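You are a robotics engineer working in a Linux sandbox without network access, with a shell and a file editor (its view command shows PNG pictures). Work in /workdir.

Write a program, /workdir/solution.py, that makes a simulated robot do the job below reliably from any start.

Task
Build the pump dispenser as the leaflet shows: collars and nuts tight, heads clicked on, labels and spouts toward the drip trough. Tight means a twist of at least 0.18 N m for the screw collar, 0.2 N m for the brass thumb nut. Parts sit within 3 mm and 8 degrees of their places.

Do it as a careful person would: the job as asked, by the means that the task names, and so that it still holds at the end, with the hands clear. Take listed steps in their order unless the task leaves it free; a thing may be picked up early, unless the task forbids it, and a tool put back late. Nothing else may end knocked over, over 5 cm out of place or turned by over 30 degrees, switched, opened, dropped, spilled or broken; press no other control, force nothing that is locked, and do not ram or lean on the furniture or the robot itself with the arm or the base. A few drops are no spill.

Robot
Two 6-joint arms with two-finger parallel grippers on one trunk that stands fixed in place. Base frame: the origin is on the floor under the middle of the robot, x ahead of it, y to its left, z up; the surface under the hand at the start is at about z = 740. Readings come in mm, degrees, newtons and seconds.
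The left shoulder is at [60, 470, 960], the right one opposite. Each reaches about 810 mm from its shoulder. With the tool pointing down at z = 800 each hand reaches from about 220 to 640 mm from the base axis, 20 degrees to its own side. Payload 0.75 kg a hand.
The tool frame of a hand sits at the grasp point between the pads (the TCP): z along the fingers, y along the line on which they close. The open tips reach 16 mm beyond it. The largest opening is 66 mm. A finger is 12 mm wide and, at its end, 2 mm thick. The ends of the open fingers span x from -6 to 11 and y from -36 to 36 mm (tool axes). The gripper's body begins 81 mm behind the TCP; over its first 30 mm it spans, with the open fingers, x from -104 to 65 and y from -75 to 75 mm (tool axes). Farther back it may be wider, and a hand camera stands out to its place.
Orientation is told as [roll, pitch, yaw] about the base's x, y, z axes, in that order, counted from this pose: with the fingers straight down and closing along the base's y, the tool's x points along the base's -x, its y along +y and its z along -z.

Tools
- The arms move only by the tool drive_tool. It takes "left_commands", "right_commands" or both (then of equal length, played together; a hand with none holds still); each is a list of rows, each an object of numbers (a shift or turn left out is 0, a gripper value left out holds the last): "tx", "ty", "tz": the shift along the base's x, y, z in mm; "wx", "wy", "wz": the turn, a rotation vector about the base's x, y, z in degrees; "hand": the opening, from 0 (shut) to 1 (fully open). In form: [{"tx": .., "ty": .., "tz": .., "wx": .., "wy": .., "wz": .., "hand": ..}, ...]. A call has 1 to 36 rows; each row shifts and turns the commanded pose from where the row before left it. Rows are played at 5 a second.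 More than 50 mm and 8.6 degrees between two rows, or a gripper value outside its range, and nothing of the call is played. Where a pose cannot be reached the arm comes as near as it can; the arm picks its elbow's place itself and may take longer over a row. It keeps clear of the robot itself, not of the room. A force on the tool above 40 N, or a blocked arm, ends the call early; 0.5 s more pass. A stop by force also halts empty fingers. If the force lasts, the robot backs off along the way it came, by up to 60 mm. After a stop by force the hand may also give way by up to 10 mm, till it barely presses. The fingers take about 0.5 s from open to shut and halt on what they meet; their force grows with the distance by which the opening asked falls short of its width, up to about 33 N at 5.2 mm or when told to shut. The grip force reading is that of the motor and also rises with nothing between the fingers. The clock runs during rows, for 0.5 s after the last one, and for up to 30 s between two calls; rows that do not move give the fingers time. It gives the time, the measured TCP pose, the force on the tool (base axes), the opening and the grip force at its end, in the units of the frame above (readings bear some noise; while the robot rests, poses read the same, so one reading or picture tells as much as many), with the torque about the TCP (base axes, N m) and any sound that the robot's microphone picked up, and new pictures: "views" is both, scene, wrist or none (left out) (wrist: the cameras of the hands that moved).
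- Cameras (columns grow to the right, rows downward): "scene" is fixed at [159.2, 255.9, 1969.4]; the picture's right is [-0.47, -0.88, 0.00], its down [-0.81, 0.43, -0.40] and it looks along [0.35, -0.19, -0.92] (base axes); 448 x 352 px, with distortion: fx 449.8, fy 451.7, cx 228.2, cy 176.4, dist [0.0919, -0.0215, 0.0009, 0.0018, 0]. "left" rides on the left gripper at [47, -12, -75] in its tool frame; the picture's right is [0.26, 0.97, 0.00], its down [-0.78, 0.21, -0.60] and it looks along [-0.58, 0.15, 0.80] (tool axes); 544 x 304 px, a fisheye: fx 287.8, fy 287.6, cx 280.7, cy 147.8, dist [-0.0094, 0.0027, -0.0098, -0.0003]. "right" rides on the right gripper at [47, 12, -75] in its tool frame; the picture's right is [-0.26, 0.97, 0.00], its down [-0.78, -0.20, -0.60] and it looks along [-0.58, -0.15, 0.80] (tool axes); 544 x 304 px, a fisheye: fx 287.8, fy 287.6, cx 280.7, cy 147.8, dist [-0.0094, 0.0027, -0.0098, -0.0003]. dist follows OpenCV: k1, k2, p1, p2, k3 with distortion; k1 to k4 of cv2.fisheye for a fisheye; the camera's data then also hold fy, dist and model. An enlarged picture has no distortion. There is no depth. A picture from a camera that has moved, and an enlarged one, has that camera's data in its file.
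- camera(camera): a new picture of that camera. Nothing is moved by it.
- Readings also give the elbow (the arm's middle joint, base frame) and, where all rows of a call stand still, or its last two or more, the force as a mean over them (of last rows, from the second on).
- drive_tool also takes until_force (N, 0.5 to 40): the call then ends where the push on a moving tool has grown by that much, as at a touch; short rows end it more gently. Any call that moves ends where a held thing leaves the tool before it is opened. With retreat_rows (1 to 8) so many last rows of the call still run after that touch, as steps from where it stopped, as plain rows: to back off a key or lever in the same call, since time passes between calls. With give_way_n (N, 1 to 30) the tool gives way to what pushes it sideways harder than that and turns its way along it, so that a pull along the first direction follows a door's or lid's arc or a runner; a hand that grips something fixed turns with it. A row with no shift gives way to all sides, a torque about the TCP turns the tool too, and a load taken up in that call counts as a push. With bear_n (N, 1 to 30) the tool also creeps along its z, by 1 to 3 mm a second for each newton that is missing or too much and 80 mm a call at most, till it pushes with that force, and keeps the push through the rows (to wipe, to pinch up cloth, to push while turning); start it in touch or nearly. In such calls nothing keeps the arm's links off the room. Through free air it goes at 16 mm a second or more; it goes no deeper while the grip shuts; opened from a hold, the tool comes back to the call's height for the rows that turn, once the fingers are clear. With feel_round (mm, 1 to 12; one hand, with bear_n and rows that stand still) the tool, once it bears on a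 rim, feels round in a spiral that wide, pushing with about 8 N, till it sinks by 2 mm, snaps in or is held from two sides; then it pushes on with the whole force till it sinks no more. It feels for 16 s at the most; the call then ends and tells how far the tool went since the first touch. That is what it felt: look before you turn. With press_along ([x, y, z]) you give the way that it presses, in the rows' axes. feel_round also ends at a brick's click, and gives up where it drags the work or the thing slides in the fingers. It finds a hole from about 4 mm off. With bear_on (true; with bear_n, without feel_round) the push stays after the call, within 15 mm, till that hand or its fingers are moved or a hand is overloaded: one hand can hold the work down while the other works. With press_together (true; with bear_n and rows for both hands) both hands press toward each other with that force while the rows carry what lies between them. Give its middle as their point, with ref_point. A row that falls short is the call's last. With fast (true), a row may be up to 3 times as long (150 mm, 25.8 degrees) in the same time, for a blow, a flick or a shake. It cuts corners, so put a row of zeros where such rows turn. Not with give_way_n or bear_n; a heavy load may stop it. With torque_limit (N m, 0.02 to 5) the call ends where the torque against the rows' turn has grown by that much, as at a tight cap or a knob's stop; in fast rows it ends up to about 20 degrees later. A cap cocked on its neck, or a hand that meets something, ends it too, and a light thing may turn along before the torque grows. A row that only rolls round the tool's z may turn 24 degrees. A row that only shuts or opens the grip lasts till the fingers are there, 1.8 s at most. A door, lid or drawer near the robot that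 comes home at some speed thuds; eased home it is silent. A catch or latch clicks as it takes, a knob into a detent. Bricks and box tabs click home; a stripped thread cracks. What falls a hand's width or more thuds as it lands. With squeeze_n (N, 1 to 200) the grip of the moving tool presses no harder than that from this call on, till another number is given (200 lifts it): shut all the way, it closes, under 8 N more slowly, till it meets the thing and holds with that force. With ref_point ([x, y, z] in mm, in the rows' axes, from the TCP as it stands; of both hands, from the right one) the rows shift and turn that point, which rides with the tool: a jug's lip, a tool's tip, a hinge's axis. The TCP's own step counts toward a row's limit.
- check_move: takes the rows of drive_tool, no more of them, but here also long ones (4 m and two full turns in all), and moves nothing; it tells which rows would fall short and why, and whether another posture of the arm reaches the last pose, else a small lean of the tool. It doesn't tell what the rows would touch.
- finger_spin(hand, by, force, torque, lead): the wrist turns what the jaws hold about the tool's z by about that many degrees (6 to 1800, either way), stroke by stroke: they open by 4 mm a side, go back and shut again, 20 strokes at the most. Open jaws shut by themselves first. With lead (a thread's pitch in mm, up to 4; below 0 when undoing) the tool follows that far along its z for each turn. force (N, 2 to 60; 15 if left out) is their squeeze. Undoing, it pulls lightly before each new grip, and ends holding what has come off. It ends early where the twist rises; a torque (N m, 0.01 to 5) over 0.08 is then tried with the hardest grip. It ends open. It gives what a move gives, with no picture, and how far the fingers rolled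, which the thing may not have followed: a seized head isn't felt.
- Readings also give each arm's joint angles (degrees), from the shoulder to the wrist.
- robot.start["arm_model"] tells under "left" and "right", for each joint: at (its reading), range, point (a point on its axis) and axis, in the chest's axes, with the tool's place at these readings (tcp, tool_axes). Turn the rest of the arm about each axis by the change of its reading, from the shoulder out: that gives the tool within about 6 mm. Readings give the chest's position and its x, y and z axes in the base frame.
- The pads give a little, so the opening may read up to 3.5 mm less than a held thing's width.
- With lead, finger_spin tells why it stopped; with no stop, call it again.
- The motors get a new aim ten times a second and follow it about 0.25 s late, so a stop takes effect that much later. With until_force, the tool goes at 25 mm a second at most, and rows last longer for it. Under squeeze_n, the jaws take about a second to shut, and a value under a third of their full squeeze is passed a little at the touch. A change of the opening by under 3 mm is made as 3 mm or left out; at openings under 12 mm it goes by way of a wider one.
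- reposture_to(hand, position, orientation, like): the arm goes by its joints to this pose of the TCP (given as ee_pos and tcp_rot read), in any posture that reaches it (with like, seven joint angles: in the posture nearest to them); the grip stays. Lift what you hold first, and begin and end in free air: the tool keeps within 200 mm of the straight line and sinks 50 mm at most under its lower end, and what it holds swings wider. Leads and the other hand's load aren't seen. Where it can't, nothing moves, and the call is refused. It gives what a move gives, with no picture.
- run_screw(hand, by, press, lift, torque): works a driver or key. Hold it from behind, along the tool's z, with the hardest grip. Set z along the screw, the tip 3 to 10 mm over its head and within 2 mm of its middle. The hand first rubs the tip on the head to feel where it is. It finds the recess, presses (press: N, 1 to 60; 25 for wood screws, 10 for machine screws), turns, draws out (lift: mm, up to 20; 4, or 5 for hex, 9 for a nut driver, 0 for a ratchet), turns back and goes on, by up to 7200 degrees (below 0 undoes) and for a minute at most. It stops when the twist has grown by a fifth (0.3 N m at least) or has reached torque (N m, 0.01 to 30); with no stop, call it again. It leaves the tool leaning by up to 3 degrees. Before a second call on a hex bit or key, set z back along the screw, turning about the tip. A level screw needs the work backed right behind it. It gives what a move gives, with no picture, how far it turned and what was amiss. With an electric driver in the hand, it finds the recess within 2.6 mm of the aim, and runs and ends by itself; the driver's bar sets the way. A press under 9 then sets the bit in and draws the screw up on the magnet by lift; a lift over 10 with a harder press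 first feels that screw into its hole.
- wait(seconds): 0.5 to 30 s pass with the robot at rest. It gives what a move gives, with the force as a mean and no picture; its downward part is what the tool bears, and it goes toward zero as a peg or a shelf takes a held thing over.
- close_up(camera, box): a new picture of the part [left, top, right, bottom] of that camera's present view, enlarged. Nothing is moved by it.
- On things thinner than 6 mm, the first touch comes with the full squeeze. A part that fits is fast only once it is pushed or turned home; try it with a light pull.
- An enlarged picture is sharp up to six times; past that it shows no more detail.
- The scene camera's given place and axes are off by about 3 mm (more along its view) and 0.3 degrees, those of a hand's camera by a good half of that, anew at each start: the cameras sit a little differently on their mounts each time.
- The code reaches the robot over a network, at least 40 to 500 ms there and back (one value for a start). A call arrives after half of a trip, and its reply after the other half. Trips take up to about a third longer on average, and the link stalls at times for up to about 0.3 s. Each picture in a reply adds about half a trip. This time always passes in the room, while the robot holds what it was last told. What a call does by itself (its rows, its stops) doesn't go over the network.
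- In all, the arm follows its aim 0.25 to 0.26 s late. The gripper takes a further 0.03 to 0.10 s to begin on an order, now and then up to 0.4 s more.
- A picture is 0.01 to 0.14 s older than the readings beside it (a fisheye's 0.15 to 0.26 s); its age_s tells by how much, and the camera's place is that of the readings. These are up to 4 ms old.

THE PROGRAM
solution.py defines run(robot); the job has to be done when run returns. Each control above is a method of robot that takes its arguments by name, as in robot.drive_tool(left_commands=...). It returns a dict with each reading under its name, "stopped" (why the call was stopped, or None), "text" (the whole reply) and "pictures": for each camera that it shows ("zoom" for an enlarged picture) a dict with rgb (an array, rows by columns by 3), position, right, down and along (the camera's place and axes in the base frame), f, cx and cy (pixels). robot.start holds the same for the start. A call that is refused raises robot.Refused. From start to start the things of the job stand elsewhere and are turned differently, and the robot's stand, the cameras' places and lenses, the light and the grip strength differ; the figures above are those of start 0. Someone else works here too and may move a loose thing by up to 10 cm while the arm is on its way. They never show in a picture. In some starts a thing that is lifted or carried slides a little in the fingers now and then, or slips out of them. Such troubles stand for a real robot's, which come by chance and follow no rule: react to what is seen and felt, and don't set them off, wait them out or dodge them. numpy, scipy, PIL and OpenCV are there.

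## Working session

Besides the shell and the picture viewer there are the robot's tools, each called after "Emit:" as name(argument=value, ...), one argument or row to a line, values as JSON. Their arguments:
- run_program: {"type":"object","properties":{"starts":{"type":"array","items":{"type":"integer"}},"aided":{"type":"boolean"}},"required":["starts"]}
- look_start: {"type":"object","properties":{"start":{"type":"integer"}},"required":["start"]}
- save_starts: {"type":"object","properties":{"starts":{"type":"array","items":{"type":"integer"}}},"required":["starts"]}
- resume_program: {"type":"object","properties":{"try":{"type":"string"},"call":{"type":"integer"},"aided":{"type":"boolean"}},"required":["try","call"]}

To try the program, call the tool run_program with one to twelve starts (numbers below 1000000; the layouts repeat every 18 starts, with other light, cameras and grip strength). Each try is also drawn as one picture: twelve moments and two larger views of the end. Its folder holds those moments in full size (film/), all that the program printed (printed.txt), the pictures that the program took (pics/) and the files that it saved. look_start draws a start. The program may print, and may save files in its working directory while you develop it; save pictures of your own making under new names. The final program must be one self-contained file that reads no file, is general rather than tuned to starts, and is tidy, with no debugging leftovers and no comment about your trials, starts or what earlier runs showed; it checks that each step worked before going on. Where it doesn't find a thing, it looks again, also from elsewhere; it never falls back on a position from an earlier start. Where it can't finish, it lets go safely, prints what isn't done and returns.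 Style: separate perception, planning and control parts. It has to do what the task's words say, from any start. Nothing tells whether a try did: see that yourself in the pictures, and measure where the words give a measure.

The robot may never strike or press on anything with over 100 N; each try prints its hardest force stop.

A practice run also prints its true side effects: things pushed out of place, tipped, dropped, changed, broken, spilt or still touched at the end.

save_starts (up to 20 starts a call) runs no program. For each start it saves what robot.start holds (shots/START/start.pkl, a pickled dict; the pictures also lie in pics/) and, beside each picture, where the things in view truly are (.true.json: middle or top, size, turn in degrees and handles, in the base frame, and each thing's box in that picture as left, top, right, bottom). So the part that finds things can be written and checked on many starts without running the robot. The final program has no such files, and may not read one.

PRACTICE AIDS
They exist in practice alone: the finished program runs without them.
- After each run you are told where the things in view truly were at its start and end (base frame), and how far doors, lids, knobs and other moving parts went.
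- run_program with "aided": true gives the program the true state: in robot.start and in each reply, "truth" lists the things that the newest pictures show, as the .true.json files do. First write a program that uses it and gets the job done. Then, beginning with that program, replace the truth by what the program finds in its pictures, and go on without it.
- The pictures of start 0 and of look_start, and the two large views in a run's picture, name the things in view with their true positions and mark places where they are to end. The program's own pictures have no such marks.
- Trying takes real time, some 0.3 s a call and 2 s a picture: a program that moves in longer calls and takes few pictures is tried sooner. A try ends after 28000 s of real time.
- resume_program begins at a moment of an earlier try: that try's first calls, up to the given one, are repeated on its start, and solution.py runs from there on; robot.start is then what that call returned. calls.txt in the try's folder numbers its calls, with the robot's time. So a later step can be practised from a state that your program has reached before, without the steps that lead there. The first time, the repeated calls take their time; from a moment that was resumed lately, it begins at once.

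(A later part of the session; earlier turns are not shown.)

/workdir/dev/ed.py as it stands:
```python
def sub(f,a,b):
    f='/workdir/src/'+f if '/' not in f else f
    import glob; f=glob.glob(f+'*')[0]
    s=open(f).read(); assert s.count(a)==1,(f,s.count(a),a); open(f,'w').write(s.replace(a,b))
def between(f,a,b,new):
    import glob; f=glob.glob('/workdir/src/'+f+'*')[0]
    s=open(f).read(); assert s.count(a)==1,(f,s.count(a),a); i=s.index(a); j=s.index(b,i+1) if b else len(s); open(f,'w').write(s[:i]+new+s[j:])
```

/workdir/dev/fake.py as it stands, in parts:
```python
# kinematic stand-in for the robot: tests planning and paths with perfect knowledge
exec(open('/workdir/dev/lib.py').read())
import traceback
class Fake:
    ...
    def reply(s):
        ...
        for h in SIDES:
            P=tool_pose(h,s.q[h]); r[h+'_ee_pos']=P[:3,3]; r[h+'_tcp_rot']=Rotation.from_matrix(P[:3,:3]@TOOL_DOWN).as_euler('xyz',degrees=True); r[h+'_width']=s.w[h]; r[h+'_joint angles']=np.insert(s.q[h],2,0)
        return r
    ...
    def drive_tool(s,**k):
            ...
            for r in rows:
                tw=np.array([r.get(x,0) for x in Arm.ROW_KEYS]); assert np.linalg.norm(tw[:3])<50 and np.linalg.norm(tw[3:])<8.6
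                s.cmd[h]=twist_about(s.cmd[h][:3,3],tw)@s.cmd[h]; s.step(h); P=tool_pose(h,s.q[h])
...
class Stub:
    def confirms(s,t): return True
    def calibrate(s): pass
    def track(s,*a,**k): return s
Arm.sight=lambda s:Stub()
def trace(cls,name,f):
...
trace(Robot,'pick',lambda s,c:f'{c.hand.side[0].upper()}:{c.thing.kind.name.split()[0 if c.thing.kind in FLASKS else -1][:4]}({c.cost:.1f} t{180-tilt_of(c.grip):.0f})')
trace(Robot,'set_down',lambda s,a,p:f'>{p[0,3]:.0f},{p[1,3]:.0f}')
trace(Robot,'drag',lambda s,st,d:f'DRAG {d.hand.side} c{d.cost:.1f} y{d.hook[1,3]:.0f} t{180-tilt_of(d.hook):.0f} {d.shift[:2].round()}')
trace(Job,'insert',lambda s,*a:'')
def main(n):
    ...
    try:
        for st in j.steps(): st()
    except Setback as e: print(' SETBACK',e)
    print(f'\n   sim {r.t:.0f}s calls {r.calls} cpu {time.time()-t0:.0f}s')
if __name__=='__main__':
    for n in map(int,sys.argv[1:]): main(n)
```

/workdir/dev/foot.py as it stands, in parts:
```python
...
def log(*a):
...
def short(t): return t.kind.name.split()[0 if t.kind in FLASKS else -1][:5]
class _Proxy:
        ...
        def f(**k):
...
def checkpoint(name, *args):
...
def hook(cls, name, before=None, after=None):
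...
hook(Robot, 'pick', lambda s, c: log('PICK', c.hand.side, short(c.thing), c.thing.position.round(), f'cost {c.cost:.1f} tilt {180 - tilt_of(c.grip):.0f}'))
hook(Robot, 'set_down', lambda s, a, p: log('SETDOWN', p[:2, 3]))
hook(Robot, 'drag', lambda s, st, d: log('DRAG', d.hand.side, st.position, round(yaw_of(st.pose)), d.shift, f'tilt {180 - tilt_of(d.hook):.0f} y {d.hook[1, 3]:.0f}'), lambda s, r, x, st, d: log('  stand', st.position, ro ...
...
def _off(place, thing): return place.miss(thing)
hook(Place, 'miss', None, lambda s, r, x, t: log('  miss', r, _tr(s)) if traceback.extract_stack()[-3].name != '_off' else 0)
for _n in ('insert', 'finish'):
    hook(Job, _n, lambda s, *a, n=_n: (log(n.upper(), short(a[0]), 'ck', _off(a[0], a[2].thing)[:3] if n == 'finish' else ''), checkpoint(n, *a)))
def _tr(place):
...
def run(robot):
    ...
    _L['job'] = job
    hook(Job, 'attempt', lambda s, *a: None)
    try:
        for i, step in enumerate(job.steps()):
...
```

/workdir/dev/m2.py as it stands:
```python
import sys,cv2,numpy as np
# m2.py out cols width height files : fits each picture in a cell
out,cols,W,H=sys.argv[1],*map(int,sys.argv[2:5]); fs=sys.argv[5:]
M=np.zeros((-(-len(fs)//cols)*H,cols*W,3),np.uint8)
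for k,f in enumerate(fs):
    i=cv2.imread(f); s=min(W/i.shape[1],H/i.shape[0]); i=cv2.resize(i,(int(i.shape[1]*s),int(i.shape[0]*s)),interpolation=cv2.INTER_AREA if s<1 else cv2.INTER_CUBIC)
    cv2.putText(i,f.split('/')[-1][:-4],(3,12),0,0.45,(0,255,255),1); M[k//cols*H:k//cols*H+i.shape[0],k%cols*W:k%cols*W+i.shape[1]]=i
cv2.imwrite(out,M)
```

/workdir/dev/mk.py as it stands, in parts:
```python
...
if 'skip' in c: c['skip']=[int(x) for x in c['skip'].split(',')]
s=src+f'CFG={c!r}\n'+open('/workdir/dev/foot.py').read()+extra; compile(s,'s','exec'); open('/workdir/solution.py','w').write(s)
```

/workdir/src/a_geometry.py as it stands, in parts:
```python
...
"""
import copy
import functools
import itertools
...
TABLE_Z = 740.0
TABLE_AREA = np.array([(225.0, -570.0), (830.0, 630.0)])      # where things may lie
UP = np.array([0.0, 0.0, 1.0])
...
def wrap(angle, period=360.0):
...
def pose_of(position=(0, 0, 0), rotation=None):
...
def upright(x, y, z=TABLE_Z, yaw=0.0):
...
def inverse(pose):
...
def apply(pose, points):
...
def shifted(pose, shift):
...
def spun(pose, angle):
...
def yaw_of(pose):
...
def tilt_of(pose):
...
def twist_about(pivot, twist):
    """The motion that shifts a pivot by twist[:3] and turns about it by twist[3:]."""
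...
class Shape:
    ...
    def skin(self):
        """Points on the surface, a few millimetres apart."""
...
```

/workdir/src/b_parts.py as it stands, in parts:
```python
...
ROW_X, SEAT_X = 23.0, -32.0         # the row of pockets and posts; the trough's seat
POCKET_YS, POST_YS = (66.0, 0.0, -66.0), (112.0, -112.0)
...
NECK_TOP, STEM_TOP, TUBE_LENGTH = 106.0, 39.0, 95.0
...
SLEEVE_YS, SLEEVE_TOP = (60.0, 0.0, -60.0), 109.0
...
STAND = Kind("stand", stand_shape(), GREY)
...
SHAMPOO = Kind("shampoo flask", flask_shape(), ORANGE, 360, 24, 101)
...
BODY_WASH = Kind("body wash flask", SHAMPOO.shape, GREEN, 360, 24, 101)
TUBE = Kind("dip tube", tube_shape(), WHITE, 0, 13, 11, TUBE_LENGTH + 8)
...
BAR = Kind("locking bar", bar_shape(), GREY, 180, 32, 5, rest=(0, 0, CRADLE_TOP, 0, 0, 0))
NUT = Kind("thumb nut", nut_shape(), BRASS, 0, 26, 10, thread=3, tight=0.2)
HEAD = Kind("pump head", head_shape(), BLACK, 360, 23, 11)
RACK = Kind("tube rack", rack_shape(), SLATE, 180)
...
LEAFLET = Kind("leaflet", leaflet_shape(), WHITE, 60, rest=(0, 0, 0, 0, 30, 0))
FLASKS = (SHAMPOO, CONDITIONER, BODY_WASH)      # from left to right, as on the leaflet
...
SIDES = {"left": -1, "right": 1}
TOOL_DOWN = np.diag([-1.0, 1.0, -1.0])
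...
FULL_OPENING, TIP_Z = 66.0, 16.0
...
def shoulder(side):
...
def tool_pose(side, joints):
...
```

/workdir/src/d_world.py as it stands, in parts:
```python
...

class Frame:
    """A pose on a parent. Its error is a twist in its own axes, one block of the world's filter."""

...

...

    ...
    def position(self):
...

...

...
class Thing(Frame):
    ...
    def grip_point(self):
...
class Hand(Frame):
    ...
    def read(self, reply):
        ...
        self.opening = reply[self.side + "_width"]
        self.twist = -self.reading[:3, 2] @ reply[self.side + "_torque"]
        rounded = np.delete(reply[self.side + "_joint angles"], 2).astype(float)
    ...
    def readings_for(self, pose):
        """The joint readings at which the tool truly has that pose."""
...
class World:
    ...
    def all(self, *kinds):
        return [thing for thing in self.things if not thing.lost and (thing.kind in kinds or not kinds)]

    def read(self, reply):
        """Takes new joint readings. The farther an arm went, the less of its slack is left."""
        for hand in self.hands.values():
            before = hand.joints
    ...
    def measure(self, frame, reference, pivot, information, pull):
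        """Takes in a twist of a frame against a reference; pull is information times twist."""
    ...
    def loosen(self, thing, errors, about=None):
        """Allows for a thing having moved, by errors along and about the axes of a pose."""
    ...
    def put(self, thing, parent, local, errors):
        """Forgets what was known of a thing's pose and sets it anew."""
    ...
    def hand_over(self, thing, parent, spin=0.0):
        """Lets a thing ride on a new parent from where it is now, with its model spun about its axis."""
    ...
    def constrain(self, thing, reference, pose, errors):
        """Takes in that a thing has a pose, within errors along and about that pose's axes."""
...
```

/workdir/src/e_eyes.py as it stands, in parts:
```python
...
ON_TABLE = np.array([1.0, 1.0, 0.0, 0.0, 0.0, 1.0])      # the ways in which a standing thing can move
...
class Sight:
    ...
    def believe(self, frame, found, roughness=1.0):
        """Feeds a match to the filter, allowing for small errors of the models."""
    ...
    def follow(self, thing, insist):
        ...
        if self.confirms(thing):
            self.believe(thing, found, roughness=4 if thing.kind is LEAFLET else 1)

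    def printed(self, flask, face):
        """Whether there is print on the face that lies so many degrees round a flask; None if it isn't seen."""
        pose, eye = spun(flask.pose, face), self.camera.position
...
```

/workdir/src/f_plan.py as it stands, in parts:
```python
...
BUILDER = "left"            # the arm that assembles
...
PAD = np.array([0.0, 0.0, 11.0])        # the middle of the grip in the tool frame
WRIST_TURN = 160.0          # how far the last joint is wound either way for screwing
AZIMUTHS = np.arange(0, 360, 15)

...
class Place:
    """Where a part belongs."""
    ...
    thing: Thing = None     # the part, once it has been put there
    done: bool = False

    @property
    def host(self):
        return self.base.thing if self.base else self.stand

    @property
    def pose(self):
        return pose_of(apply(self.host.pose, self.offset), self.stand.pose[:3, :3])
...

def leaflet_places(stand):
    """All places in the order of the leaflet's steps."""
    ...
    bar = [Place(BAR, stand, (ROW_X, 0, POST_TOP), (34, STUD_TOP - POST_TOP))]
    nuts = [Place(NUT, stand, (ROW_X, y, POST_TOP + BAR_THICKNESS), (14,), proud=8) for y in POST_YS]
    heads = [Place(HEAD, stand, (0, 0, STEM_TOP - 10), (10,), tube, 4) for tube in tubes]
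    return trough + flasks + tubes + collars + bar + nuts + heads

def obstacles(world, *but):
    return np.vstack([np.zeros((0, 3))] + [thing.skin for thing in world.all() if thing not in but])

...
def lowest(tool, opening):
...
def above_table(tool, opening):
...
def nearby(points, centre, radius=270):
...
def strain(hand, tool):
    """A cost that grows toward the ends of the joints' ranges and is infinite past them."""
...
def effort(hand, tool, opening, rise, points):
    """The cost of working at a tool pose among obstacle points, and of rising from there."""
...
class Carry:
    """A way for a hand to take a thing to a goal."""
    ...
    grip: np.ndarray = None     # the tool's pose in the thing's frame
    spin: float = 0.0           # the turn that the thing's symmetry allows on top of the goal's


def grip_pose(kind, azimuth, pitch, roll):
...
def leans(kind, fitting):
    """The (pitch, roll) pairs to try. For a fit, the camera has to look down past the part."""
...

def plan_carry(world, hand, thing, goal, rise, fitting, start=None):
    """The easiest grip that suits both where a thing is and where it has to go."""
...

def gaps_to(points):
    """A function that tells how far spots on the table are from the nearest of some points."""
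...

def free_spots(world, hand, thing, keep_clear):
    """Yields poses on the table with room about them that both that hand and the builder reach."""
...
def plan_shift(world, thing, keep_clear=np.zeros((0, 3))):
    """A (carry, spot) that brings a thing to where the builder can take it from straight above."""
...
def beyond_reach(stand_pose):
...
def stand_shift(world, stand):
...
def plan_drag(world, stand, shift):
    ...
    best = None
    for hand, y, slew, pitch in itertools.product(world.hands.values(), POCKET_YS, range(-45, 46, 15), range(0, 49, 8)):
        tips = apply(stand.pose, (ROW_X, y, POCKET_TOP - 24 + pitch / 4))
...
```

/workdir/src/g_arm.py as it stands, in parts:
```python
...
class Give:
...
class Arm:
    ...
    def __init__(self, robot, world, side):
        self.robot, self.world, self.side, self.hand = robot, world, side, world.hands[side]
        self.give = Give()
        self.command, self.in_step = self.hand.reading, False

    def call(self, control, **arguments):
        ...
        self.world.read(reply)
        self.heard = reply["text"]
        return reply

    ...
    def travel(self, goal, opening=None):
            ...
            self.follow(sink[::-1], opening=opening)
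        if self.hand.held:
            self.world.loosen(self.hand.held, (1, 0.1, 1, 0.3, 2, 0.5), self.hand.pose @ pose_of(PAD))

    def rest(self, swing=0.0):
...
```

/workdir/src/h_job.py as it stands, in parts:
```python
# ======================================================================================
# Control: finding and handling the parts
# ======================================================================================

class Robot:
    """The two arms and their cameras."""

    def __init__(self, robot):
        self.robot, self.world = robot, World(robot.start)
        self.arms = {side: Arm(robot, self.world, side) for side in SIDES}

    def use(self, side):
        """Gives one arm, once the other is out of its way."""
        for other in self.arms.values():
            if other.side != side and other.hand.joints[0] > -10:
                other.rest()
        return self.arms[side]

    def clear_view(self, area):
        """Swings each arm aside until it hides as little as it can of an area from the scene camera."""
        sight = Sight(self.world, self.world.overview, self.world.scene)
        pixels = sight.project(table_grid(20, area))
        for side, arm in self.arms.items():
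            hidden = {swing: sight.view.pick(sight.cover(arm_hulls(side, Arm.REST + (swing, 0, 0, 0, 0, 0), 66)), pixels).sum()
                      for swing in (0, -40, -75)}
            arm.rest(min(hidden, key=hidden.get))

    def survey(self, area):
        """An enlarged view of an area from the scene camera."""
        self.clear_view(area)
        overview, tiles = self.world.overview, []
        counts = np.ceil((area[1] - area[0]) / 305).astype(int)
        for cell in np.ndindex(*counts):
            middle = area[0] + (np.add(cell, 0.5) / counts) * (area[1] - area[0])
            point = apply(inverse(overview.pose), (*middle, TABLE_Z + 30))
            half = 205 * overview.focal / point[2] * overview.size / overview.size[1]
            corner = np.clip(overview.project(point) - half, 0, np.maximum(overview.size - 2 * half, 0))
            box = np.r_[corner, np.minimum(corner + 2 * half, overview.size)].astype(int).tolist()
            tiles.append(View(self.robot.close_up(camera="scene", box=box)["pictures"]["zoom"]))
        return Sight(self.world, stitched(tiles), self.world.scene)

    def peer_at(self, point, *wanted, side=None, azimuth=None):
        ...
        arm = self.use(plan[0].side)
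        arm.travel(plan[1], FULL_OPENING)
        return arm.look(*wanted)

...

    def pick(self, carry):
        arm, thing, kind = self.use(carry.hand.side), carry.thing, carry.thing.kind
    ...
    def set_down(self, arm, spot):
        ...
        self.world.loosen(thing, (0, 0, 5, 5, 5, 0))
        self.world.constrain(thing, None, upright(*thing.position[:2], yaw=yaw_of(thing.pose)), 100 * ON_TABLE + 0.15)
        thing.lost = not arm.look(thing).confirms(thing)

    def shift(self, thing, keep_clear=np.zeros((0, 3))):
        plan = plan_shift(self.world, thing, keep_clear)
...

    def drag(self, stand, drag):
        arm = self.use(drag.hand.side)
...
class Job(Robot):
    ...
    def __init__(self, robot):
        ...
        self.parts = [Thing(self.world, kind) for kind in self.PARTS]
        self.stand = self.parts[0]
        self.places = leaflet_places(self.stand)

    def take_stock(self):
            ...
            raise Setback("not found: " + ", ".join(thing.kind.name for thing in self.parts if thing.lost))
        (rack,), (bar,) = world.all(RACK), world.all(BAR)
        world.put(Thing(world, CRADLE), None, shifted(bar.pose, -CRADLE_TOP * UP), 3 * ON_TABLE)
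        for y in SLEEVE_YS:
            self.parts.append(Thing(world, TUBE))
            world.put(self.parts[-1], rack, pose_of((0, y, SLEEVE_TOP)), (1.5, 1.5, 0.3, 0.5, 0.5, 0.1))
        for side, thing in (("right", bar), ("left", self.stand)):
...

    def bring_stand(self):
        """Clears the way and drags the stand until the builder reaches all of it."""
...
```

```bash
cd /workdir && cat > /tmp/e.py <<'E'
import sys; sys.path.insert(0,'/workdir/dev')
from ed import *
sub('b_','BRASS, 0, 26, 10, thread=3, tight=0.2)','BRASS, 0, 25.5, 10, thread=1, tight=0.2)')
sub('f_','(14,), proud=8)','(14,), proud=6)')
sub('f_','(0, 0, STEM_TOP - 10), (10,), tube, 4)','(0, 0, STEM_TOP - 10.5), (10.5,), tube, 6)')
sub('f_','''    done: bool = False
''','''    wound: float = 0.0      # degrees that it has been screwed down
    fast: bool = False      # it was felt to be tight, or heard to snap
    done: bool = False      # it was seen to sit right
''')
sub('f_','''    spin: float = 0.0           # the turn that the thing's symmetry allows on top of the goal's
''','')
between('f_','def plan_carry(','def gaps_to','''def spins(kind):
    """The turns about a thing's axis that make no difference."""
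    return np.arange(0, 360, kind.span or 15)


def put_effort(hand, kind, tool, rise, points):
    return effort(hand, above_table(tool, kind.release_width), kind.release_width, rise, points)


def plan_carry(world, hand, thing, goal, rise, fitting, start=None):
    """The easiest grip that suits both where a thing is and where it has to go."""
    kind, start = thing.kind, thing.pose if start is None else start
    others = obstacles(world, thing)
    at_start, at_goal = nearby(others, start[:3, 3]), nearby(others, goal[:3, 3])
    azimuths = AZIMUTHS
    if kind.span == 180:
        azimuths = (90, 270)
    elif kind is HEAD:
        azimuths = AZIMUTHS[np.abs(wrap(AZIMUTHS, 180)) <= 30]

    @functools.cache
    def put_cost(*grip):
        return put_effort(hand, kind, goal @ grip_pose(kind, *grip), rise, at_goal)

    best = Carry(np.inf, hand, thing)
    for pitch, roll in sorted(leans(kind, fitting), key=lambda lean: abs(lean[0]) + 2 * abs(lean[1])):
        lean_cost = (abs(pitch) + 2 * abs(roll)) / 25
        if lean_cost > best.cost:
            break
        for azimuth in azimuths:
            grip = grip_pose(kind, azimuth, pitch, roll)
            cost = lean_cost + effort(hand, start @ grip, kind.approach_width, kind.lift, at_start)
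            if cost < best.cost and lowest(start @ grip, kind.approach_width) > TABLE_Z - 2:
                cost += min(put_cost((azimuth + spin) % 360, pitch, roll) for spin in spins(kind))
                best = min(best, Carry(cost, hand, thing, grip), key=lambda option: option.cost)
    return best


def easiest_goal(world, hand, goal, rise):
    """The goal for a held thing, spun so that the hand gets there most easily; None if it cannot."""
    thing = hand.held
    points = nearby(obstacles(world, thing), goal[:3, 3])
    costs = {spin: put_effort(hand, thing.kind, spun(goal, spin) @ inverse(thing.local), rise, points)
             for spin in spins(thing.kind)}
    spin = min(costs, key=costs.get)
    return spun(goal, spin) if costs[spin] < np.inf else None


''')
sub('f_','def free_spots(world, hand, thing, keep_clear):','def free_spots(world, hand, thing, keep_clear=NO_POINTS):')
sub('f_','keep_clear=np.zeros((0, 3))):','keep_clear=NO_POINTS):')
sub('f_','np.vstack([np.zeros((0, 3))] + ','np.vstack([NO_POINTS] + ')
sub('f_','AZIMUTHS = np','NO_POINTS = np.zeros((0, 3))\nAZIMUTHS = np')
sub('f_','''    for hand, y, slew, pitch in itertools.product(world.hands.values(), POCKET_YS, range(-45, 46, 15), range(0, 49, 8)):''','''    flasks = np.vstack([NO_POINTS] + [flask.position for flask in world.all(*FLASKS)])
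    empty = [y for y in POCKET_YS if not len(nearby(flasks, apply(stand.pose, (ROW_X, y, 0)), 50))]
    for hand, y, slew, pitch in itertools.product(world.hands.values(), empty, range(-45, 46, 15), range(0, 49, 8)):''')
# world
sub('d_','''        return [thing for thing in self.things if not thing.lost and (thing.kind in kinds or not kinds)]''','''        return [thing for thing in self.things if thing.known and (thing.kind in kinds or not kinds)]''')
sub('d_','''    @property
    def body(self):''','''    @property
    def known(self):
        return not self.lost and (not isinstance(self.parent, Thing) or self.parent.known)

    @property
    def body(self):''')
sub('d_','''        """Takes new joint readings. The farther an arm went, the less of its slack is left."""
''','''        """Takes new joint readings. Things creep, and the farther an arm went, the less of its slack is left."""
        for thing in self.things:
            self.covariance[thing.block, thing.block] += np.diag(np.square(CREEP))
''')
sub('d_','''class Frame:''','''CREEP = (0.05, 0.05, 0.02, 0.02, 0.02, 0.04)      # how far a thing may move unnoticed during a call


class Frame:''')
sub('e_','''            self.believe(thing, found, roughness=4 if thing.kind is LEAFLET else 1)
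''','''            self.believe(thing, found, roughness=4 if thing.kind is LEAFLET else 1)
        elif thing.parent is None and len(found.seen) > 50 and found.quality < 0.25:
            thing.lost = any(map(self.confirms, self.quality))
''')
# arm
sub('g_','''        self.heard = reply["text"]
''','''        self.heard += str(reply.get("heard", ""))
''')
sub('g_','''        self.give = Give()
''','''        self.give, self.heard = Give(), ""
''')
sub('d_','''        self.twist = -self''','''        self.push = reply[self.side + "_ft_force"][2]
        self.twist = -self''')
# handling
between('h_','    def pick(self, carry):','    def drag(self','''    def grasp(self, carry):
        arm, thing, kind = self.use(carry.hand.side), carry.thing, carry.thing.kind
        planned = thing.position

        def tool(back):
            if np.linalg.norm(thing.position - planned) > 20:
                raise Setback(f"the {kind.name} has moved")
            return above_table(thing.pose @ carry.grip, kind.approach_width) @ pose_of(-back * UP)

        clear = kind.shape.skin[:, 2].max() - kind.grip_z + TIP_Z - PAD[2]
        arm.travel(tool(clear + 25), kind.approach_width)
        self.insist_on(thing, arm.look(thing))
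        arm.go(tool(clear + 4))
        self.insist_on(thing, arm.align(lambda: tool(clear + 4), [thing], 3))
        arm.go(tool(0), 15)
        arm.align(lambda: tool(0), [thing], 1.5, 2)
        arm.set_opening(0)
        if abs(arm.hand.opening - kind.width + 1.5) > 4:
            arm.set_opening(kind.approach_width)
            arm.go(tool(clear + 25))
            self.world.loosen(thing, 5 * ON_TABLE)
            raise Setback(f"the fingers missed the {kind.name}")
        arm.give.unsettle(0.1)
        return arm

    def pick(self, carry):
        arm, thing = self.grasp(carry), carry.thing
        self.world.hand_over(thing, arm.hand)
        arm.hand.held, thing.fitted = thing, False
        pads = arm.hand.pose @ pose_of(PAD)
        self.world.loosen(thing, (0.7, 2, 0.5, 1.5, 1.5, 2), pads)
        miss = np.r_[(pads[:3, 3] - thing.grip_point), 0, 0, 0]
        across = np.r_[pads[:3, 1], 0, 0, 0] / 0.3
        self.world.measure(thing, arm.hand, thing.grip_point, np.outer(across, across), across * (across @ miss))
        arm.go(shifted(arm.hand.pose, thing.kind.lift * UP))
        return arm

    def release(self, arm, thing):
        """Opens the fingers a little and backs off a thing."""
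        if arm.hand.opening > thing.kind.width / 2:
            arm.set_opening(thing.kind.release_width)
        rise = thing.skin[:, 2].max() + 15 - lowest(arm.hand.pose, arm.hand.opening)
        arm.go(shifted(arm.hand.pose, rise * UP))
        self.world.loosen(thing, (1, 1, 2, 1.5, 1.5, 2))

    def set_down(self, arm, spots):
        """Stands the held thing on the first of some spots that the hand gets to."""
        thing = arm.hand.held
        goals = (easiest_goal(self.world, arm.hand, spot, 30) for spot in spots)
        goal = next((goal for goal in goals if goal is not None), None)
        if goal is None:
            raise Setback(f"there is nowhere to put the {thing.kind.name}")

        def tool(height):
            return shifted(above_table(goal @ inverse(thing.local), thing.kind.release_width), height * UP)

        arm.travel(tool(15))
        arm.look(thing)
        arm.go(tool(-1), 8, push=TOUCH)
        self.world.hand_over(thing, None)
        arm.hand.held = None
        self.release(arm, thing)
        self.world.loosen(thing, (1, 1, 5, 5, 5, 0))
        self.world.constrain(thing, None, upright(*thing.position[:2], yaw=yaw_of(thing.pose)), 100 * ON_TABLE + 0.15)
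        thing.lost = not arm.look(thing).confirms(thing)

    def shift(self, thing, keep_clear=NO_POINTS):
        """Moves a thing to a free spot near the builder; False if there is no way."""
        plan = plan_shift(self.world, thing, keep_clear)
        if plan:
            self.set_down(self.pick(plan[0]), plan[1:])
        return bool(plan)

    def insert(self, arm, place):
        """Lowers the held part into a place. Where it lands on a rim, it is lifted and tried a little aside."""
        thing, world = arm.hand.held, self.world
        wanted = [thing, place.stand, place.host]
        goal = easiest_goal(world, arm.hand, place.pose, place.rims[0] + 12)
        if goal is None:
            raise Setback(f"the {thing.kind.name} cannot be put in as it is held")
        spin = yaw_of(goal) - yaw_of(place.pose)

        def tool(height, aside=(0, 0)):
            return shifted(spun(place.pose, spin), (*aside, height)) @ inverse(thing.local)

        def passes(rim, aside):
            arm.go(tool(rim + 4, aside), 15, push=TOUCH)
            arm.align(lambda: tool(rim + 4, aside), wanted, 1.0, 3)
            arm.go(tool(max(rim - 8, -2), aside), 6, push=TOUCH)
            if place.miss(thing)[2] > rim - 2.5:
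                arm.allow_for_slip()
                return False
            return True

        if thing.kind.thread:
            spin += WRIST_TURN - arm.hand.readings_for(tool(0))[5]
        arm.travel(tool(max(place.rims[0] + 12, 45)))
        self.insist_on(place.stand, arm.look(*wanted))
        for rim in place.rims:
            if not any(passes(rim, aside) for aside in SEARCH_PATTERN):
                raise Setback(f"the {thing.kind.name} does not go in")
        if place.rims[-1] - 8 > place.proud - 2:
            arm.go(tool(place.proud - 2.5), 8, push=TOUCH)
        world.hand_over(thing, place.host)
        arm.hand.held, place.thing, place.wound = None, thing, 0.0
        world.loosen(thing, (1, 1, 1, 1, 1, 1))
        world.constrain(thing, place.host, spun(place.pose, spin), (0.6, 0.6, 100, 1, 1, 100))

''')
sub('f_','AZIMUTHS = np','''SEARCH_PATTERN = [0.6 * np.sqrt(max(step - 1, 0)) * turn(137.5 * step * UP)[:2, 0] for step in range(14)]
AZIMUTHS = np''')
sub('g_','''        if self.hand.held:
            self.world.loosen(self.hand.held, (1, 0.1, 1, 0.3, 2, 0.5), self.hand.pose @ pose_of(PAD))
''','''        self.allow_for_slip()

    def allow_for_slip(self):
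        if self.hand.held:
            self.world.loosen(self.hand.held, (1, 0.1, 1, 0.3, 2, 0.5), self.hand.pose @ pose_of(PAD))

    def bear_down(self, force=0.0):
        """Stays where it is and presses down with a force, letting go of all other strain."""
        self.follow([self.hand.joints], push=-force * UP)
''')
s=open('/workdir/src/h_job.py').read(); i=s.index('# ======================================================================================\n# The job')
open('/workdir/src/h_job.py','w').write(s[:i]); open('/workdir/src/j_job.py','w').write(s[i:])
import os; os.rename('/workdir/src/h_job.py','/workdir/src/h_robot.py')
open('/workdir/src/i_fasten.py','w').write('''# ======================================================================================
# Control: fastening a part that the fingers hold in its place
# ======================================================================================

class Screwing:
    """Runs a collar or nut down its thread with a light grip, and tightens it with a hard one."""

    FRICTION = 0.11     # N m of the twist's reading that the wrist takes itself
    RESERVE = 0.09      # N m beyond what counts as tight

    def __init__(self, arm, place):
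        self.arm, self.hand, self.place = arm, arm.hand, place
        self.thing, self.kind = place.thing, place.kind

    def posture(self, wrist):
        tool = pose_of((*self.place.pose[:2, 3], self.thing.grip_point[2] + PAD[2]), TOOL_DOWN)
        return np.r_[self.hand.readings_for(tool)[:5], wrist]

    def turn(self, angle):
        self.place.wound += angle
        sink = np.clip(self.place.miss(self.thing)[2], 0, angle / 360 * self.kind.thread)
        self.thing.local = shifted(self.thing.local, -sink * UP)
        self.arm.follow([self.posture(self.hand.joints[5] - angle)], push=-1.5 * UP)

    def wind_back(self):
        arm, place = self.arm, self.place
        arm.bear_down()
        arm.set_opening(self.kind.release_width)
        arm.follow([self.posture(self.hand.joints[5]), self.posture(WRIST_TURN)])
        arm.world.loosen(self.thing, (0, 0, 1, 0, 0, 0))
        arm.world.loosen(place.host, 0.4 * ON_TABLE)
        arm.look(self.thing, place.host, place.stand)
        centred = self.posture(WRIST_TURN)
        if np.linalg.norm(tool_pose(arm.side, centred)[:2, 3] - self.hand.reading[:2, 3]) > 1:
            arm.follow([centred])

    def free_angle(self):
        """How far it surely still turns freely, by the turns made and by how high it is seen to stand."""
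        by_count = 360 * self.place.proud / self.kind.thread - self.place.wound - 30
        return max(by_count, 360 * (self.place.miss(self.thing)[2] - 1.2) / self.kind.thread)

    def run_down(self):
        for _ in range(10):
            if self.hand.joints[5] < 0:
                self.wind_back()
            if self.free_angle() < 45:
                return
            self.arm.set_opening(0, squeeze=9)
            self.turn(min(self.free_angle(), self.hand.joints[5] + WRIST_TURN))

    def tighten(self):
        """Turns on in small steps until it is tight or the pads slip, and gives the greatest twist."""
        self.arm.set_opening(0)
        twists = [0.0]
        while (twists[-1] < self.kind.tight + self.RESERVE and np.sum(np.greater(twists, 0.13)) < 5
               and self.hand.joints[5] > 15 - WRIST_TURN):
            self.turn(6 if twists[-1] > 0.13 else 15)
            twists.append(self.hand.twist - self.FRICTION)
        return max(twists)

    def run(self):
        self.run_down()
        peaks = [self.tighten()]
        while peaks[-1] < self.kind.tight + self.RESERVE and len(peaks) < 6:
            self.wind_back()
            peaks.append(self.tighten())
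        self.arm.bear_down()
        return max(peaks) > self.kind.tight


def snaps_on(arm):
    """Presses down ever harder until a snap is heard."""
    for force in (14, 21, 28, 35, 42, 48):
        if "snap" in arm.heard or arm.hand.push > 32:
            break
        arm.bear_down(force)
    arm.bear_down()
    return "snap" in arm.heard


def press_with_fingertips(arm, head):
    """Presses on a head from above, for when it slips in the grip before it snaps."""
    def tool(height):
        tips = (*head.position[:2], head.skin[:, 2].max() + height)
        return shifted(arm.hand.pose, tips - apply(arm.hand.pose, (4, 0, TIP_Z)))

    arm.go(tool(8), opening=3)
    arm.align(lambda: tool(8), [head], 1.0)
    arm.go(tool(-2), 6, push=TOUCH)
    snapped = snaps_on(arm)
    arm.go(tool(25), opening=HEAD.approach_width)
    arm.world.loosen(head, (1, 1, 4, 1, 1, 3))
    return snapped


''')
between('j_','    def bring_stand(self):','','''    def bring_stand(self, leeway=-4.0):
        """Clears the way and drags the stand until the builder reaches all of it."""
        for _ in range(20):
            if beyond_reach(self.stand.pose) < leeway:
                return
            shift = stand_shift(self.world, self.stand)
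            drag = None if shift is None else plan_drag(self.world, self.stand, shift)
            if not drag:
                break
            rooms = drag_room(self.stand, drag, shift)
            blocking = in_the_way(self.world, *rooms)
            if not blocking:
                self.drag(self.stand, drag)
            elif not any(self.shift(thing, np.vstack(rooms)) for thing in blocking):
                break
            self.recover()
        raise Setback("the stand cannot be brought into reach")

    def plan_fit(self, place, thing):
        return plan_carry(self.world, self.builder.hand, thing, place.pose, place.rims[0] + 12, True)

    def fetch(self, place):
        """Has the builder pick up a part for a place, after the ones out of its reach were passed over."""
        loose = [place.thing] if place.thing else [thing for thing in self.world.all(place.kind) if not thing.fitted]
        for thing in loose:
            if self.plan_fit(place, thing).cost == np.inf and self.shift(thing):
                self.recover()
        if place.kind in FLASKS:
            self.read_label(loose[0])
        carry = min((self.plan_fit(place, thing) for thing in loose), key=lambda carry: carry.cost)
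        if carry.cost == np.inf:
            raise Setback(f"no {place.kind.name} can be taken to its place")
        self.pick(carry)
        place.thing = None

    def take_hold(self, place):
        """Grips a part that is in its place already, and turns it to face the right way."""
        carry = self.plan_fit(place, place.thing)
        if carry.cost == np.inf:
            raise Setback(f"the {place.kind.name} cannot be gripped in its place")
        arm = self.grasp(carry)
        back = twist_about(place.thing.position, place.miss(place.thing) * (0, 0, 0, 0, 0, -1))
        arm.go(back @ arm.hand.pose, push=TOUCH)
        place.thing.local = spun(place.thing.local, yaw_of(back))

    def fit(self, place):
        """One part of the leaflet. After a setback, it goes on from where the part has got to."""
        self.bring_stand(leeway=12)
        self.builder.heard = ""
        if place.thing and place.proud and place.holds(place.thing):
            self.take_hold(place)
        else:
            self.fetch(place)
            self.insert(self.builder, place)
        self.finish(place)

    def finish(self, place):
        """Fastens the gripped part, lets go of it and checks it."""
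        arm, thing = self.builder, place.thing
        thing.fitted = True
        try:
            if place.proud and not place.fast:
                place.fast = Screwing(arm, place).run() if place.kind.thread else snaps_on(arm)
        finally:
            self.release(arm, thing)
            self.world.loosen(self.stand, 0.5 * ON_TABLE)
        if place.kind is HEAD:
            self.world.loosen(thing, (0, 0, 5, 0, 0, 0))
            if not place.fast and arm.look(thing, self.stand).confirms(thing):
                place.fast = press_with_fingertips(arm, thing)
        self.check(place)
        if place.kind.thread and not place.fast:
            raise Setback(f"the {place.kind.name} does not get tight")
        place.done = True

    def check(self, place):
        """Sees that a part sits right: from where the hand is, or else from the front."""
        thing = place.thing
        if place.kind in FLASKS:
            self.read_label(thing)
        if not (self.builder.look(thing, self.stand).confirms(thing) and place.seats(thing)):
            self.world.loosen(thing, (2, 2, 3, 3, 3, 4))
            sight = self.peer_at(thing.grip_point, thing, self.stand, azimuth=yaw_of(self.stand.pose))
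            self.insist_on(thing, sight or self.builder.look(thing))
            if not place.seats(thing):
                raise Setback(f"the {place.kind.name} does not sit right")

    def put_away(self, arm):
        """Frees a hand: a tube goes back into the rack, anything else onto the table."""
        thing = arm.hand.held
        if thing.kind is TUBE:
            self.insert(arm, free_sleeve(self.world, self.rack))
            self.release(arm, thing)
        else:
            self.set_down(arm, itertools.islice(free_spots(self.world, arm.hand, thing), 20))

    def recover(self):
        """Finds what has been lost, and frees the hands."""
        for thing in self.parts:
            if thing.lost:
                area = np.clip(thing.position[:2] + [(-150,), (150,)], *TABLE_AREA)
                if not (self.locate([thing], area) or self.locate([thing])):
                    raise Setback(f"the {thing.kind.name} cannot be found")
        for arm in self.arms.values():
            if arm.hand.held:
                self.put_away(arm)

    def steps(self):
        return [self.take_stock, self.bring_stand] + [functools.partial(self.fit, place) for place in self.places]

    def attempt(self, step, tries=7):
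        """Does a step, trying again after each setback."""
        for left in reversed(range(tries)):
            try:
                if step != self.take_stock:
                    self.recover()
                return step()
            except Setback as setback:
                if not left:
                    raise
                print(f"Trying again, as {setback}.")

    def wind_up(self):
        """Lets go of what is held, takes the hands clear and tells what is left undone."""
        for arm in self.arms.values():
            with contextlib.suppress(Setback):
                if arm.hand.held:
                    self.put_away(arm)
            with contextlib.suppress(Setback):
                arm.rest()
        undone = [place.kind.name for place in self.places if not place.done]
        print("Not done: " + ", ".join(undone) + "." if undone else "The dispenser is built.")


def run(robot):
    job = Job(robot)
    try:
        for step in job.steps():
            job.attempt(step)
    except Setback as setback:
        print(f"Giving up, as {setback}.")
    finally:
        job.wind_up()
''')
sub('j_','''        self.stand = self.parts[0]
''','''        self.stand, self.rack = (self.parts[self.PARTS.index(kind)] for kind in (STAND, RACK))
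        self.builder = self.arms[BUILDER]
''')
sub('j_','''        (rack,), (bar,) = world.all(RACK), world.all(BAR)
''','''        (bar,) = world.all(BAR)
''')
sub('j_','world.put(self.parts[-1], rack,','world.put(self.parts[-1], self.rack,')
sub('a_','import copy\n','import contextlib\nimport copy\n')
sub('f_','''def leaflet_places(stand):''','''    def holds(self, thing):
        """Whether a thing has got past the rims."""
        miss = self.miss(thing)
        return np.linalg.norm(miss[:2]) < 4 and miss[2] < self.rims[-1] - 2 and tilt_of(thing.pose) < 10

    def seats(self, thing):
        miss = self.miss(thing)
        return np.linalg.norm(miss[:3]) < 2.8 and np.linalg.norm(miss[3:]) < 6


def leaflet_places(stand):''')
sub('f_','''thing.pose)


    def holds''','''thing.pose)

    def holds''')
sub('f_','def obstacles(','''def free_sleeve(world, rack):
    """The place in the rack that is farthest from any tube."""
    sleeves = [Place(TUBE, rack, (0, y, SLEEVE_TOP), (TUBE_LENGTH, 25)) for y in SLEEVE_YS]
    tubes = np.array([tube.position for tube in world.all(TUBE)])
    return max(sleeves, key=lambda sleeve: np.linalg.norm(tubes - sleeve.pose[:3, 3], axis=1).min())


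def obstacles(''')
sub('h_','''        arm.travel(plan[1], FULL_OPENING)
''','''        arm.travel(plan[1], None if arm.hand.held else FULL_OPENING)
''')
F='/workdir/dev/foot.py'
sub(F,"""for _n in ('insert', 'finish'):
    hook(Job, _n, lambda s, *a, n=_n: (log(n.upper(), short(a[0]), 'ck', _off(a[0], a[2].thing)[:3] if n == 'finish' else ''), checkpoint(n, *a)))""","""hook(Robot, 'insert', lambda s, a, p: (log('INSERT', short(p), 'ck'), checkpoint('_ins', a, p)))
Job._ins = lambda s, a, p: (s.insert(a, p), s.finish(p))
hook(Job, 'finish', lambda s, p: (log('FINISH', short(p), 'ck', _off(p, p.thing)[:3]), checkpoint('finish', p)))
hook(Job, 'recover', lambda s: (log('RECOVER ck', [short(t) for t in s.parts if t.lost]), checkpoint(None)) if any(t.lost or t.parent in s.world.hands.values() for t in s.parts) else 0)
hook(Robot, 'read_label', lambda s, f: yaw_of(f.pose), lambda s, r, x, f: log('  label', short(f), round(x), '->', round(yaw_of(f.pose))))
def _fatal(s, *a):
    if 'cannot be found' in a[0] or 'not found' in a[0]: raise RuntimeError(a[0])
hook(Setback, '__init__', None, lambda s, r, x, *a: _fatal(s, *a))""")
sub(F,"lambda s, a, p: log('SETDOWN', p[:2, 3]))","lambda s, a, p: a.hand.held, lambda s, r, x, a, p: log('SETDOWN', x.position[:2], 'LOST' if x.lost else ''))")
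sub(F,"    hook(Job, 'attempt', lambda s, *a: None)\n","")
sub('/workdir/dev/fake.py',"trace(Robot,'set_down',lambda s,a,p:f'>{p[0,3]:.0f},{p[1,3]:.0f}')","trace(Robot,'set_down',lambda s,a,p:'>')")
sub('/workdir/dev/fake.py',"trace(Job,'insert',lambda s,*a:'')","trace(Robot,'insert',lambda s,*a:'')\ntrace(Robot,'peer_at',lambda s,*a:'o')\nScrewing.run=lambda s:(s.turn(0),setattr(s.thing,'local',shifted(s.thing.local,-s.place.miss(s.thing)[2]*UP)),s.wind_back(),s.turn(320),True)[-1]\ndef snaps_on(arm):\n    h=min(arm.world.all(HEAD),key=lambda t:np.linalg.norm(t.position-arm.hand.position)); h.local=shifted(h.local,-2.5*UP); return True")
sub('/workdir/dev/fake.py',"np.linalg.norm(tw[3:])<8.6","np.linalg.norm(tw[3:])<(25.8 if k.get('fast') else 8.6)")
sub('/workdir/dev/fake.py',"r[h+'_width']=s.w[h];","r[h+'_width']=s.w[h]; r[h+'_torque']=r[h+'_ft_force']=np.zeros(3);")
sub('/workdir/dev/fake.py',"    def calibrate(s): pass\n","    def calibrate(s): pass\n    def printed(s,f,face): return abs(wrap(yaw_of(f.pose)+face))<45\n")
E
python /tmp/e.py && export OMP_NUM_THREADS=1 && (python dev/fake.py 0 1 2 3 4 5 6 7 8 > /tmp/f1.txt 2>&1 & python dev/fake.py 9 10 11 12 13 14 15 16 17 > /tmp/f2.txt 2>&1; wait); cat /tmp/f1.txt /tmp/f2.txt | sed 's/  */ /g; s/ t0)/)/g; s/[LR]:[a-z]*([0-2]\.[0-9])//g; s/ [>o]//g; s/  */ /g' | cut -c1-700
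```

```text
== 0 DRAG left c5.2 y-1 t32 [-178. 129.] L:trou(5.5) ! ['stand 1.3'] ! ['stand -2.4'] L:tube(3.5 t20) L:tube(3.7 t28) L:tube(4.0 t36) ! ['stand 3.9'] R:bar(1.4 t12) ! ['stand 1.8', 'stand 3.5'] R:head(1.0 t12) 
 sim 827s calls 386 cpu 20s
== 1 DRAG left c7.4 y67 t40 [-178. 129.] L:trou(5.8) ! ['stand 1.3'] ! ['stand -2.4'] L:tube(3.4 t20) ! ['stand 2.9'] ! ['stand 2.0'] 
 sim 841s calls 388 cpu 22s
== 2 DRAG left c2.5 y-3 t8 [-111. 100.] L:trou(5.5) ! ['stand 1.2'] ! ['stand -2.4'] L:tube(3.3 t20) L:tube(3.4 t20) L:tube(3.6 t28) ! ['stand 2.2'] R:bar(3.4 t16) ! ['stand 1.4', 'stand 1.5'] 
 sim 813s calls 376 cpu 20s
== 3 DRAG left c3.6 y-1 t24 [-192. 85.] L:trou(5.5) ! ['stand 1.3'] ! ['stand -2.4'] L:tube(3.5 t20) L:tube(3.7 t28) L:tube(3.9 t28) ! ['stand 2.6'] R:bar(1.4 t12) ! ['stand 2.0'] R:head(1.6 t24) 
 sim 833s calls 386 cpu 21s
== 4 DRAG left c7.6 y0 t40 [-97. 71.] DRAG left c1.4 y-1 t0 [-52. 47.] L:trou(5.5) ! ['stand 1.3'] ! ['stand -2.4'] ! ['stand 3.7', 'stand 2.1', 'stand 2.6'] ! ['stand 3.9'] R:head(2.8 t24) 
 sim 843s calls 391 cpu 23s
== 5 L:trou(1.6 t10) DRAG left c4.8 y-3 t24 [-50. 235.] L:trou(5.5) ! ['stand 1.2'] ! ['stand -2.4'] L:tube(3.7 t28) L:tube(3.9 t28) L:tube(4.4 t44) R:coll(1.0 t12) ! ['stand 2.0'] ! ['stand 1.5'] SETBACK no pump head can be taken to its place

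 sim 756s calls 355 cpu 17s
== 6 DRAG left c4.9 y-1 t32 [-219. 98.] L:trou(5.5) ! ['stand 1.3'] ! ['stand -2.4'] L:tube(3.2 t10) ! ['stand 2.9'] ! ['stand 2.5'] R:head(1.6 t24) 
 sim 849s calls 388 cpu 22s
== 7 L:cond(0.8 t12) L:trou(1.1 t12) DRAG right c7.3 y1 t32 [-156. 141.] DRAG left c2.0 y-4 t8 [ 0. 70.] L:trou(5.6) ! ['stand 1.3'] ! ['stand -2.4'] L:tube(3.8 t28) L:tube(4.1 t36) L:tube(4.4 t44) R:coll(1.7 t24) ! ['stand 3.1'] R:head(2.2 t24) 
 sim 887s calls 406 cpu 20s
== 8 L:trou(1.3 t12) DRAG left c6.9 y66 t40 [-276. 90.] L:trou(5.5) ! ['stand 1.3'] ! ['stand -2.4'] L:tube(3.4 t20) L:tube(3.4 t20) L:tube(3.6 t20) R:coll(3.0 t36) ! ['stand 3.4', 'stand 3.6'] R:bar(7.2 t41) ! ['stand 1.7'] R:nut(3.2 t36) R:head(2.9 t36) R:head(3.0 t36) 
 sim 879s calls 394 cpu 21s
== 9 DRAG left c3.0 y-3 t16 [-127. 141.] L:trou(5.5) ! ['stand 1.3'] ! ['stand -2.4'] L:tube(2.9 t10) L:tube(3.4 t20) R:coll(0.8 t12) R:bar(2.9 t16) ! ['stand 2.3'] R:head(0.8 t12) R:head(1.3 t12) 
 sim 792s calls 376 cpu 21s
== 10 DRAG left c4.3 y-0 t32 [-192. 85.] L:trou(5.6) ! ['stand 1.3'] ! ['stand -2.4'] L:tube(3.1 t10) L:coll(1.2 t12) R:bar(6.8 t30) ! ['stand 3.0'] R:head(0.9 t12) R:head(1.6 t24) R:head(1.5 t12) 
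 sim 837s calls 386 cpu 24s
== 11 DRAG left c4.3 y-0 t32 [-235. 50.] L:trou(5.6) ! ['stand 1.2'] ! ['stand -2.4'] L:tube(2.9 t10) L:tube(3.1 t10) L:tube(3.4 t20) L:coll(2.1 t24) L:coll(2.7 t24) ! ['stand 3.4'] SETBACK no locking bar can be taken to its place

 sim 503s calls 233 cpu 15s
== 12 DRAG left c9.1 y-1 t40 [-116. 104.] DRAG left c1.9 y-4 t8 [-45. 78.] L:trou(5.5) ! ['stand 1.3'] ! ['stand -2.4'] L:tube(2.9 t10) L:tube(3.3 t20) L:tube(3.5 t20) ! ['stand 2.1'] R:bar(4.0 t26) ! ['stand 3.2'] R:head(0.9 t12) 
 sim 832s calls 391 cpu 21s
== 13 DRAG left c6.5 y-0 t40 [-147. 163.] L:trou(5.5) ! ['stand 1.3'] ! ['stand -2.4'] L:tube(4.1 t36) L:tube(4.1 t36) L:tube(4.2 t36) ! ['stand 3.3'] R:bar(1.7 t12) ! ['stand 3.6'] R:head(1.3 t12) R:head(0.8 t12) 
 sim 842s calls 386 cpu 19s
== 14 DRAG left c3.4 y-0 t24 [-146. 65.] L:trou(5.8) ! ['stand 1.3'] ! ['stand -2.4'] L:tube(3.0 t10) R:coll(0.9 t12) ! ['stand 3.7', 'stand 2.2', 'stand 2.9'] R:bar(2.3 t10) ! ['stand 3.9'] R:head(1.5 t12) 
 sim 791s calls 366 cpu 22s
== 15 R:trou(2.0 t24) DRAG left c5.2 y-2 t24 [-58. 274.] ! ['dip tube -37.8', 'dip tube -17.2', 'dip tube -11.4'] SETBACK no drip trough can be taken to its place

 sim 123s calls 49 cpu 3s
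== 16 L:trou(2.9 t24) R:head(0.8 t12) DRAG left c3.2 y-3 t16 [-69. 155.] L:trou(5.5) ! ['stand 1.3'] ! ['stand -2.4'] L:tube(3.3 t20) L:tube(3.3 t20) L:tube(3.4 t20) L:coll(0.8 t12) ! ['stand 3.0'] R:bar(2.1 t10) ! ['stand 2.1'] R:head(0.9 t12) 
 sim 814s calls 380 cpu 21s
== 17 DRAG left c3.9 y-2 t16 [-106. 146.] L:trou(5.5) ! ['stand 1.3'] ! ['stand -2.4'] ! ['stand 3.9'] R:bar(2.2 t10) ! ['stand 3.6'] 
 sim 824s calls 386 cpu 23s
```

```bash
cd /workdir
cat >> dev/lib.py <<'E'
def topview(world, im=None, col=None):
    im = np.full((330, 640, 3), 255, np.uint8) if im is None else im
    P = lambda p: (int((650 - p[1]) / 2), int((850 - p[0]) / 2))
    for h in SIDES:
        for r in (540, 700): cv2.circle(im, P(shoulder(h)), r // 2, (200, 220, 200), 1)
    cv2.rectangle(im, P(TABLE_AREA[0]), P(TABLE_AREA[1]), (180, 180, 180))
    for t in world.all():
        for p in t.skin: cv2.circle(im, P(p), 0, col or {SHAMPOO: (0, 120, 255), BODY_WASH: (0, 150, 0), NUT: (0, 180, 220), STAND: (200, 0, 0), BAR: (0, 0, 200)}.get(t.kind, (0, 0, 0)), 1)
    return im
E
python - <<'E'
import sys; sys.path.insert(0,'/workdir/dev')
from ed import *
sub('/workdir/dev/fake.py',"        for st in j.steps(): st()\n","        for i,st in enumerate(j.steps()):\n            st()\n            if i==0: im=topview(j.world,col=(200,200,200))\n")
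sub('/workdir/dev/fake.py',"    print(f'\\n   sim","    cv2.imwrite(f'/tmp/top{n}.png',topview(j.world,im)); globals()['J']=j\n    print(f'\\n   sim")
E
export OMP_NUM_THREADS=1; (python dev/fake.py 5 15 >/dev/null & python dev/fake.py 11 8 > /dev/null; wait); python dev/m2.py view/a.png 2 640 330 /tmp/top{5,11,15,8}.png
```

```text
(no output)
```

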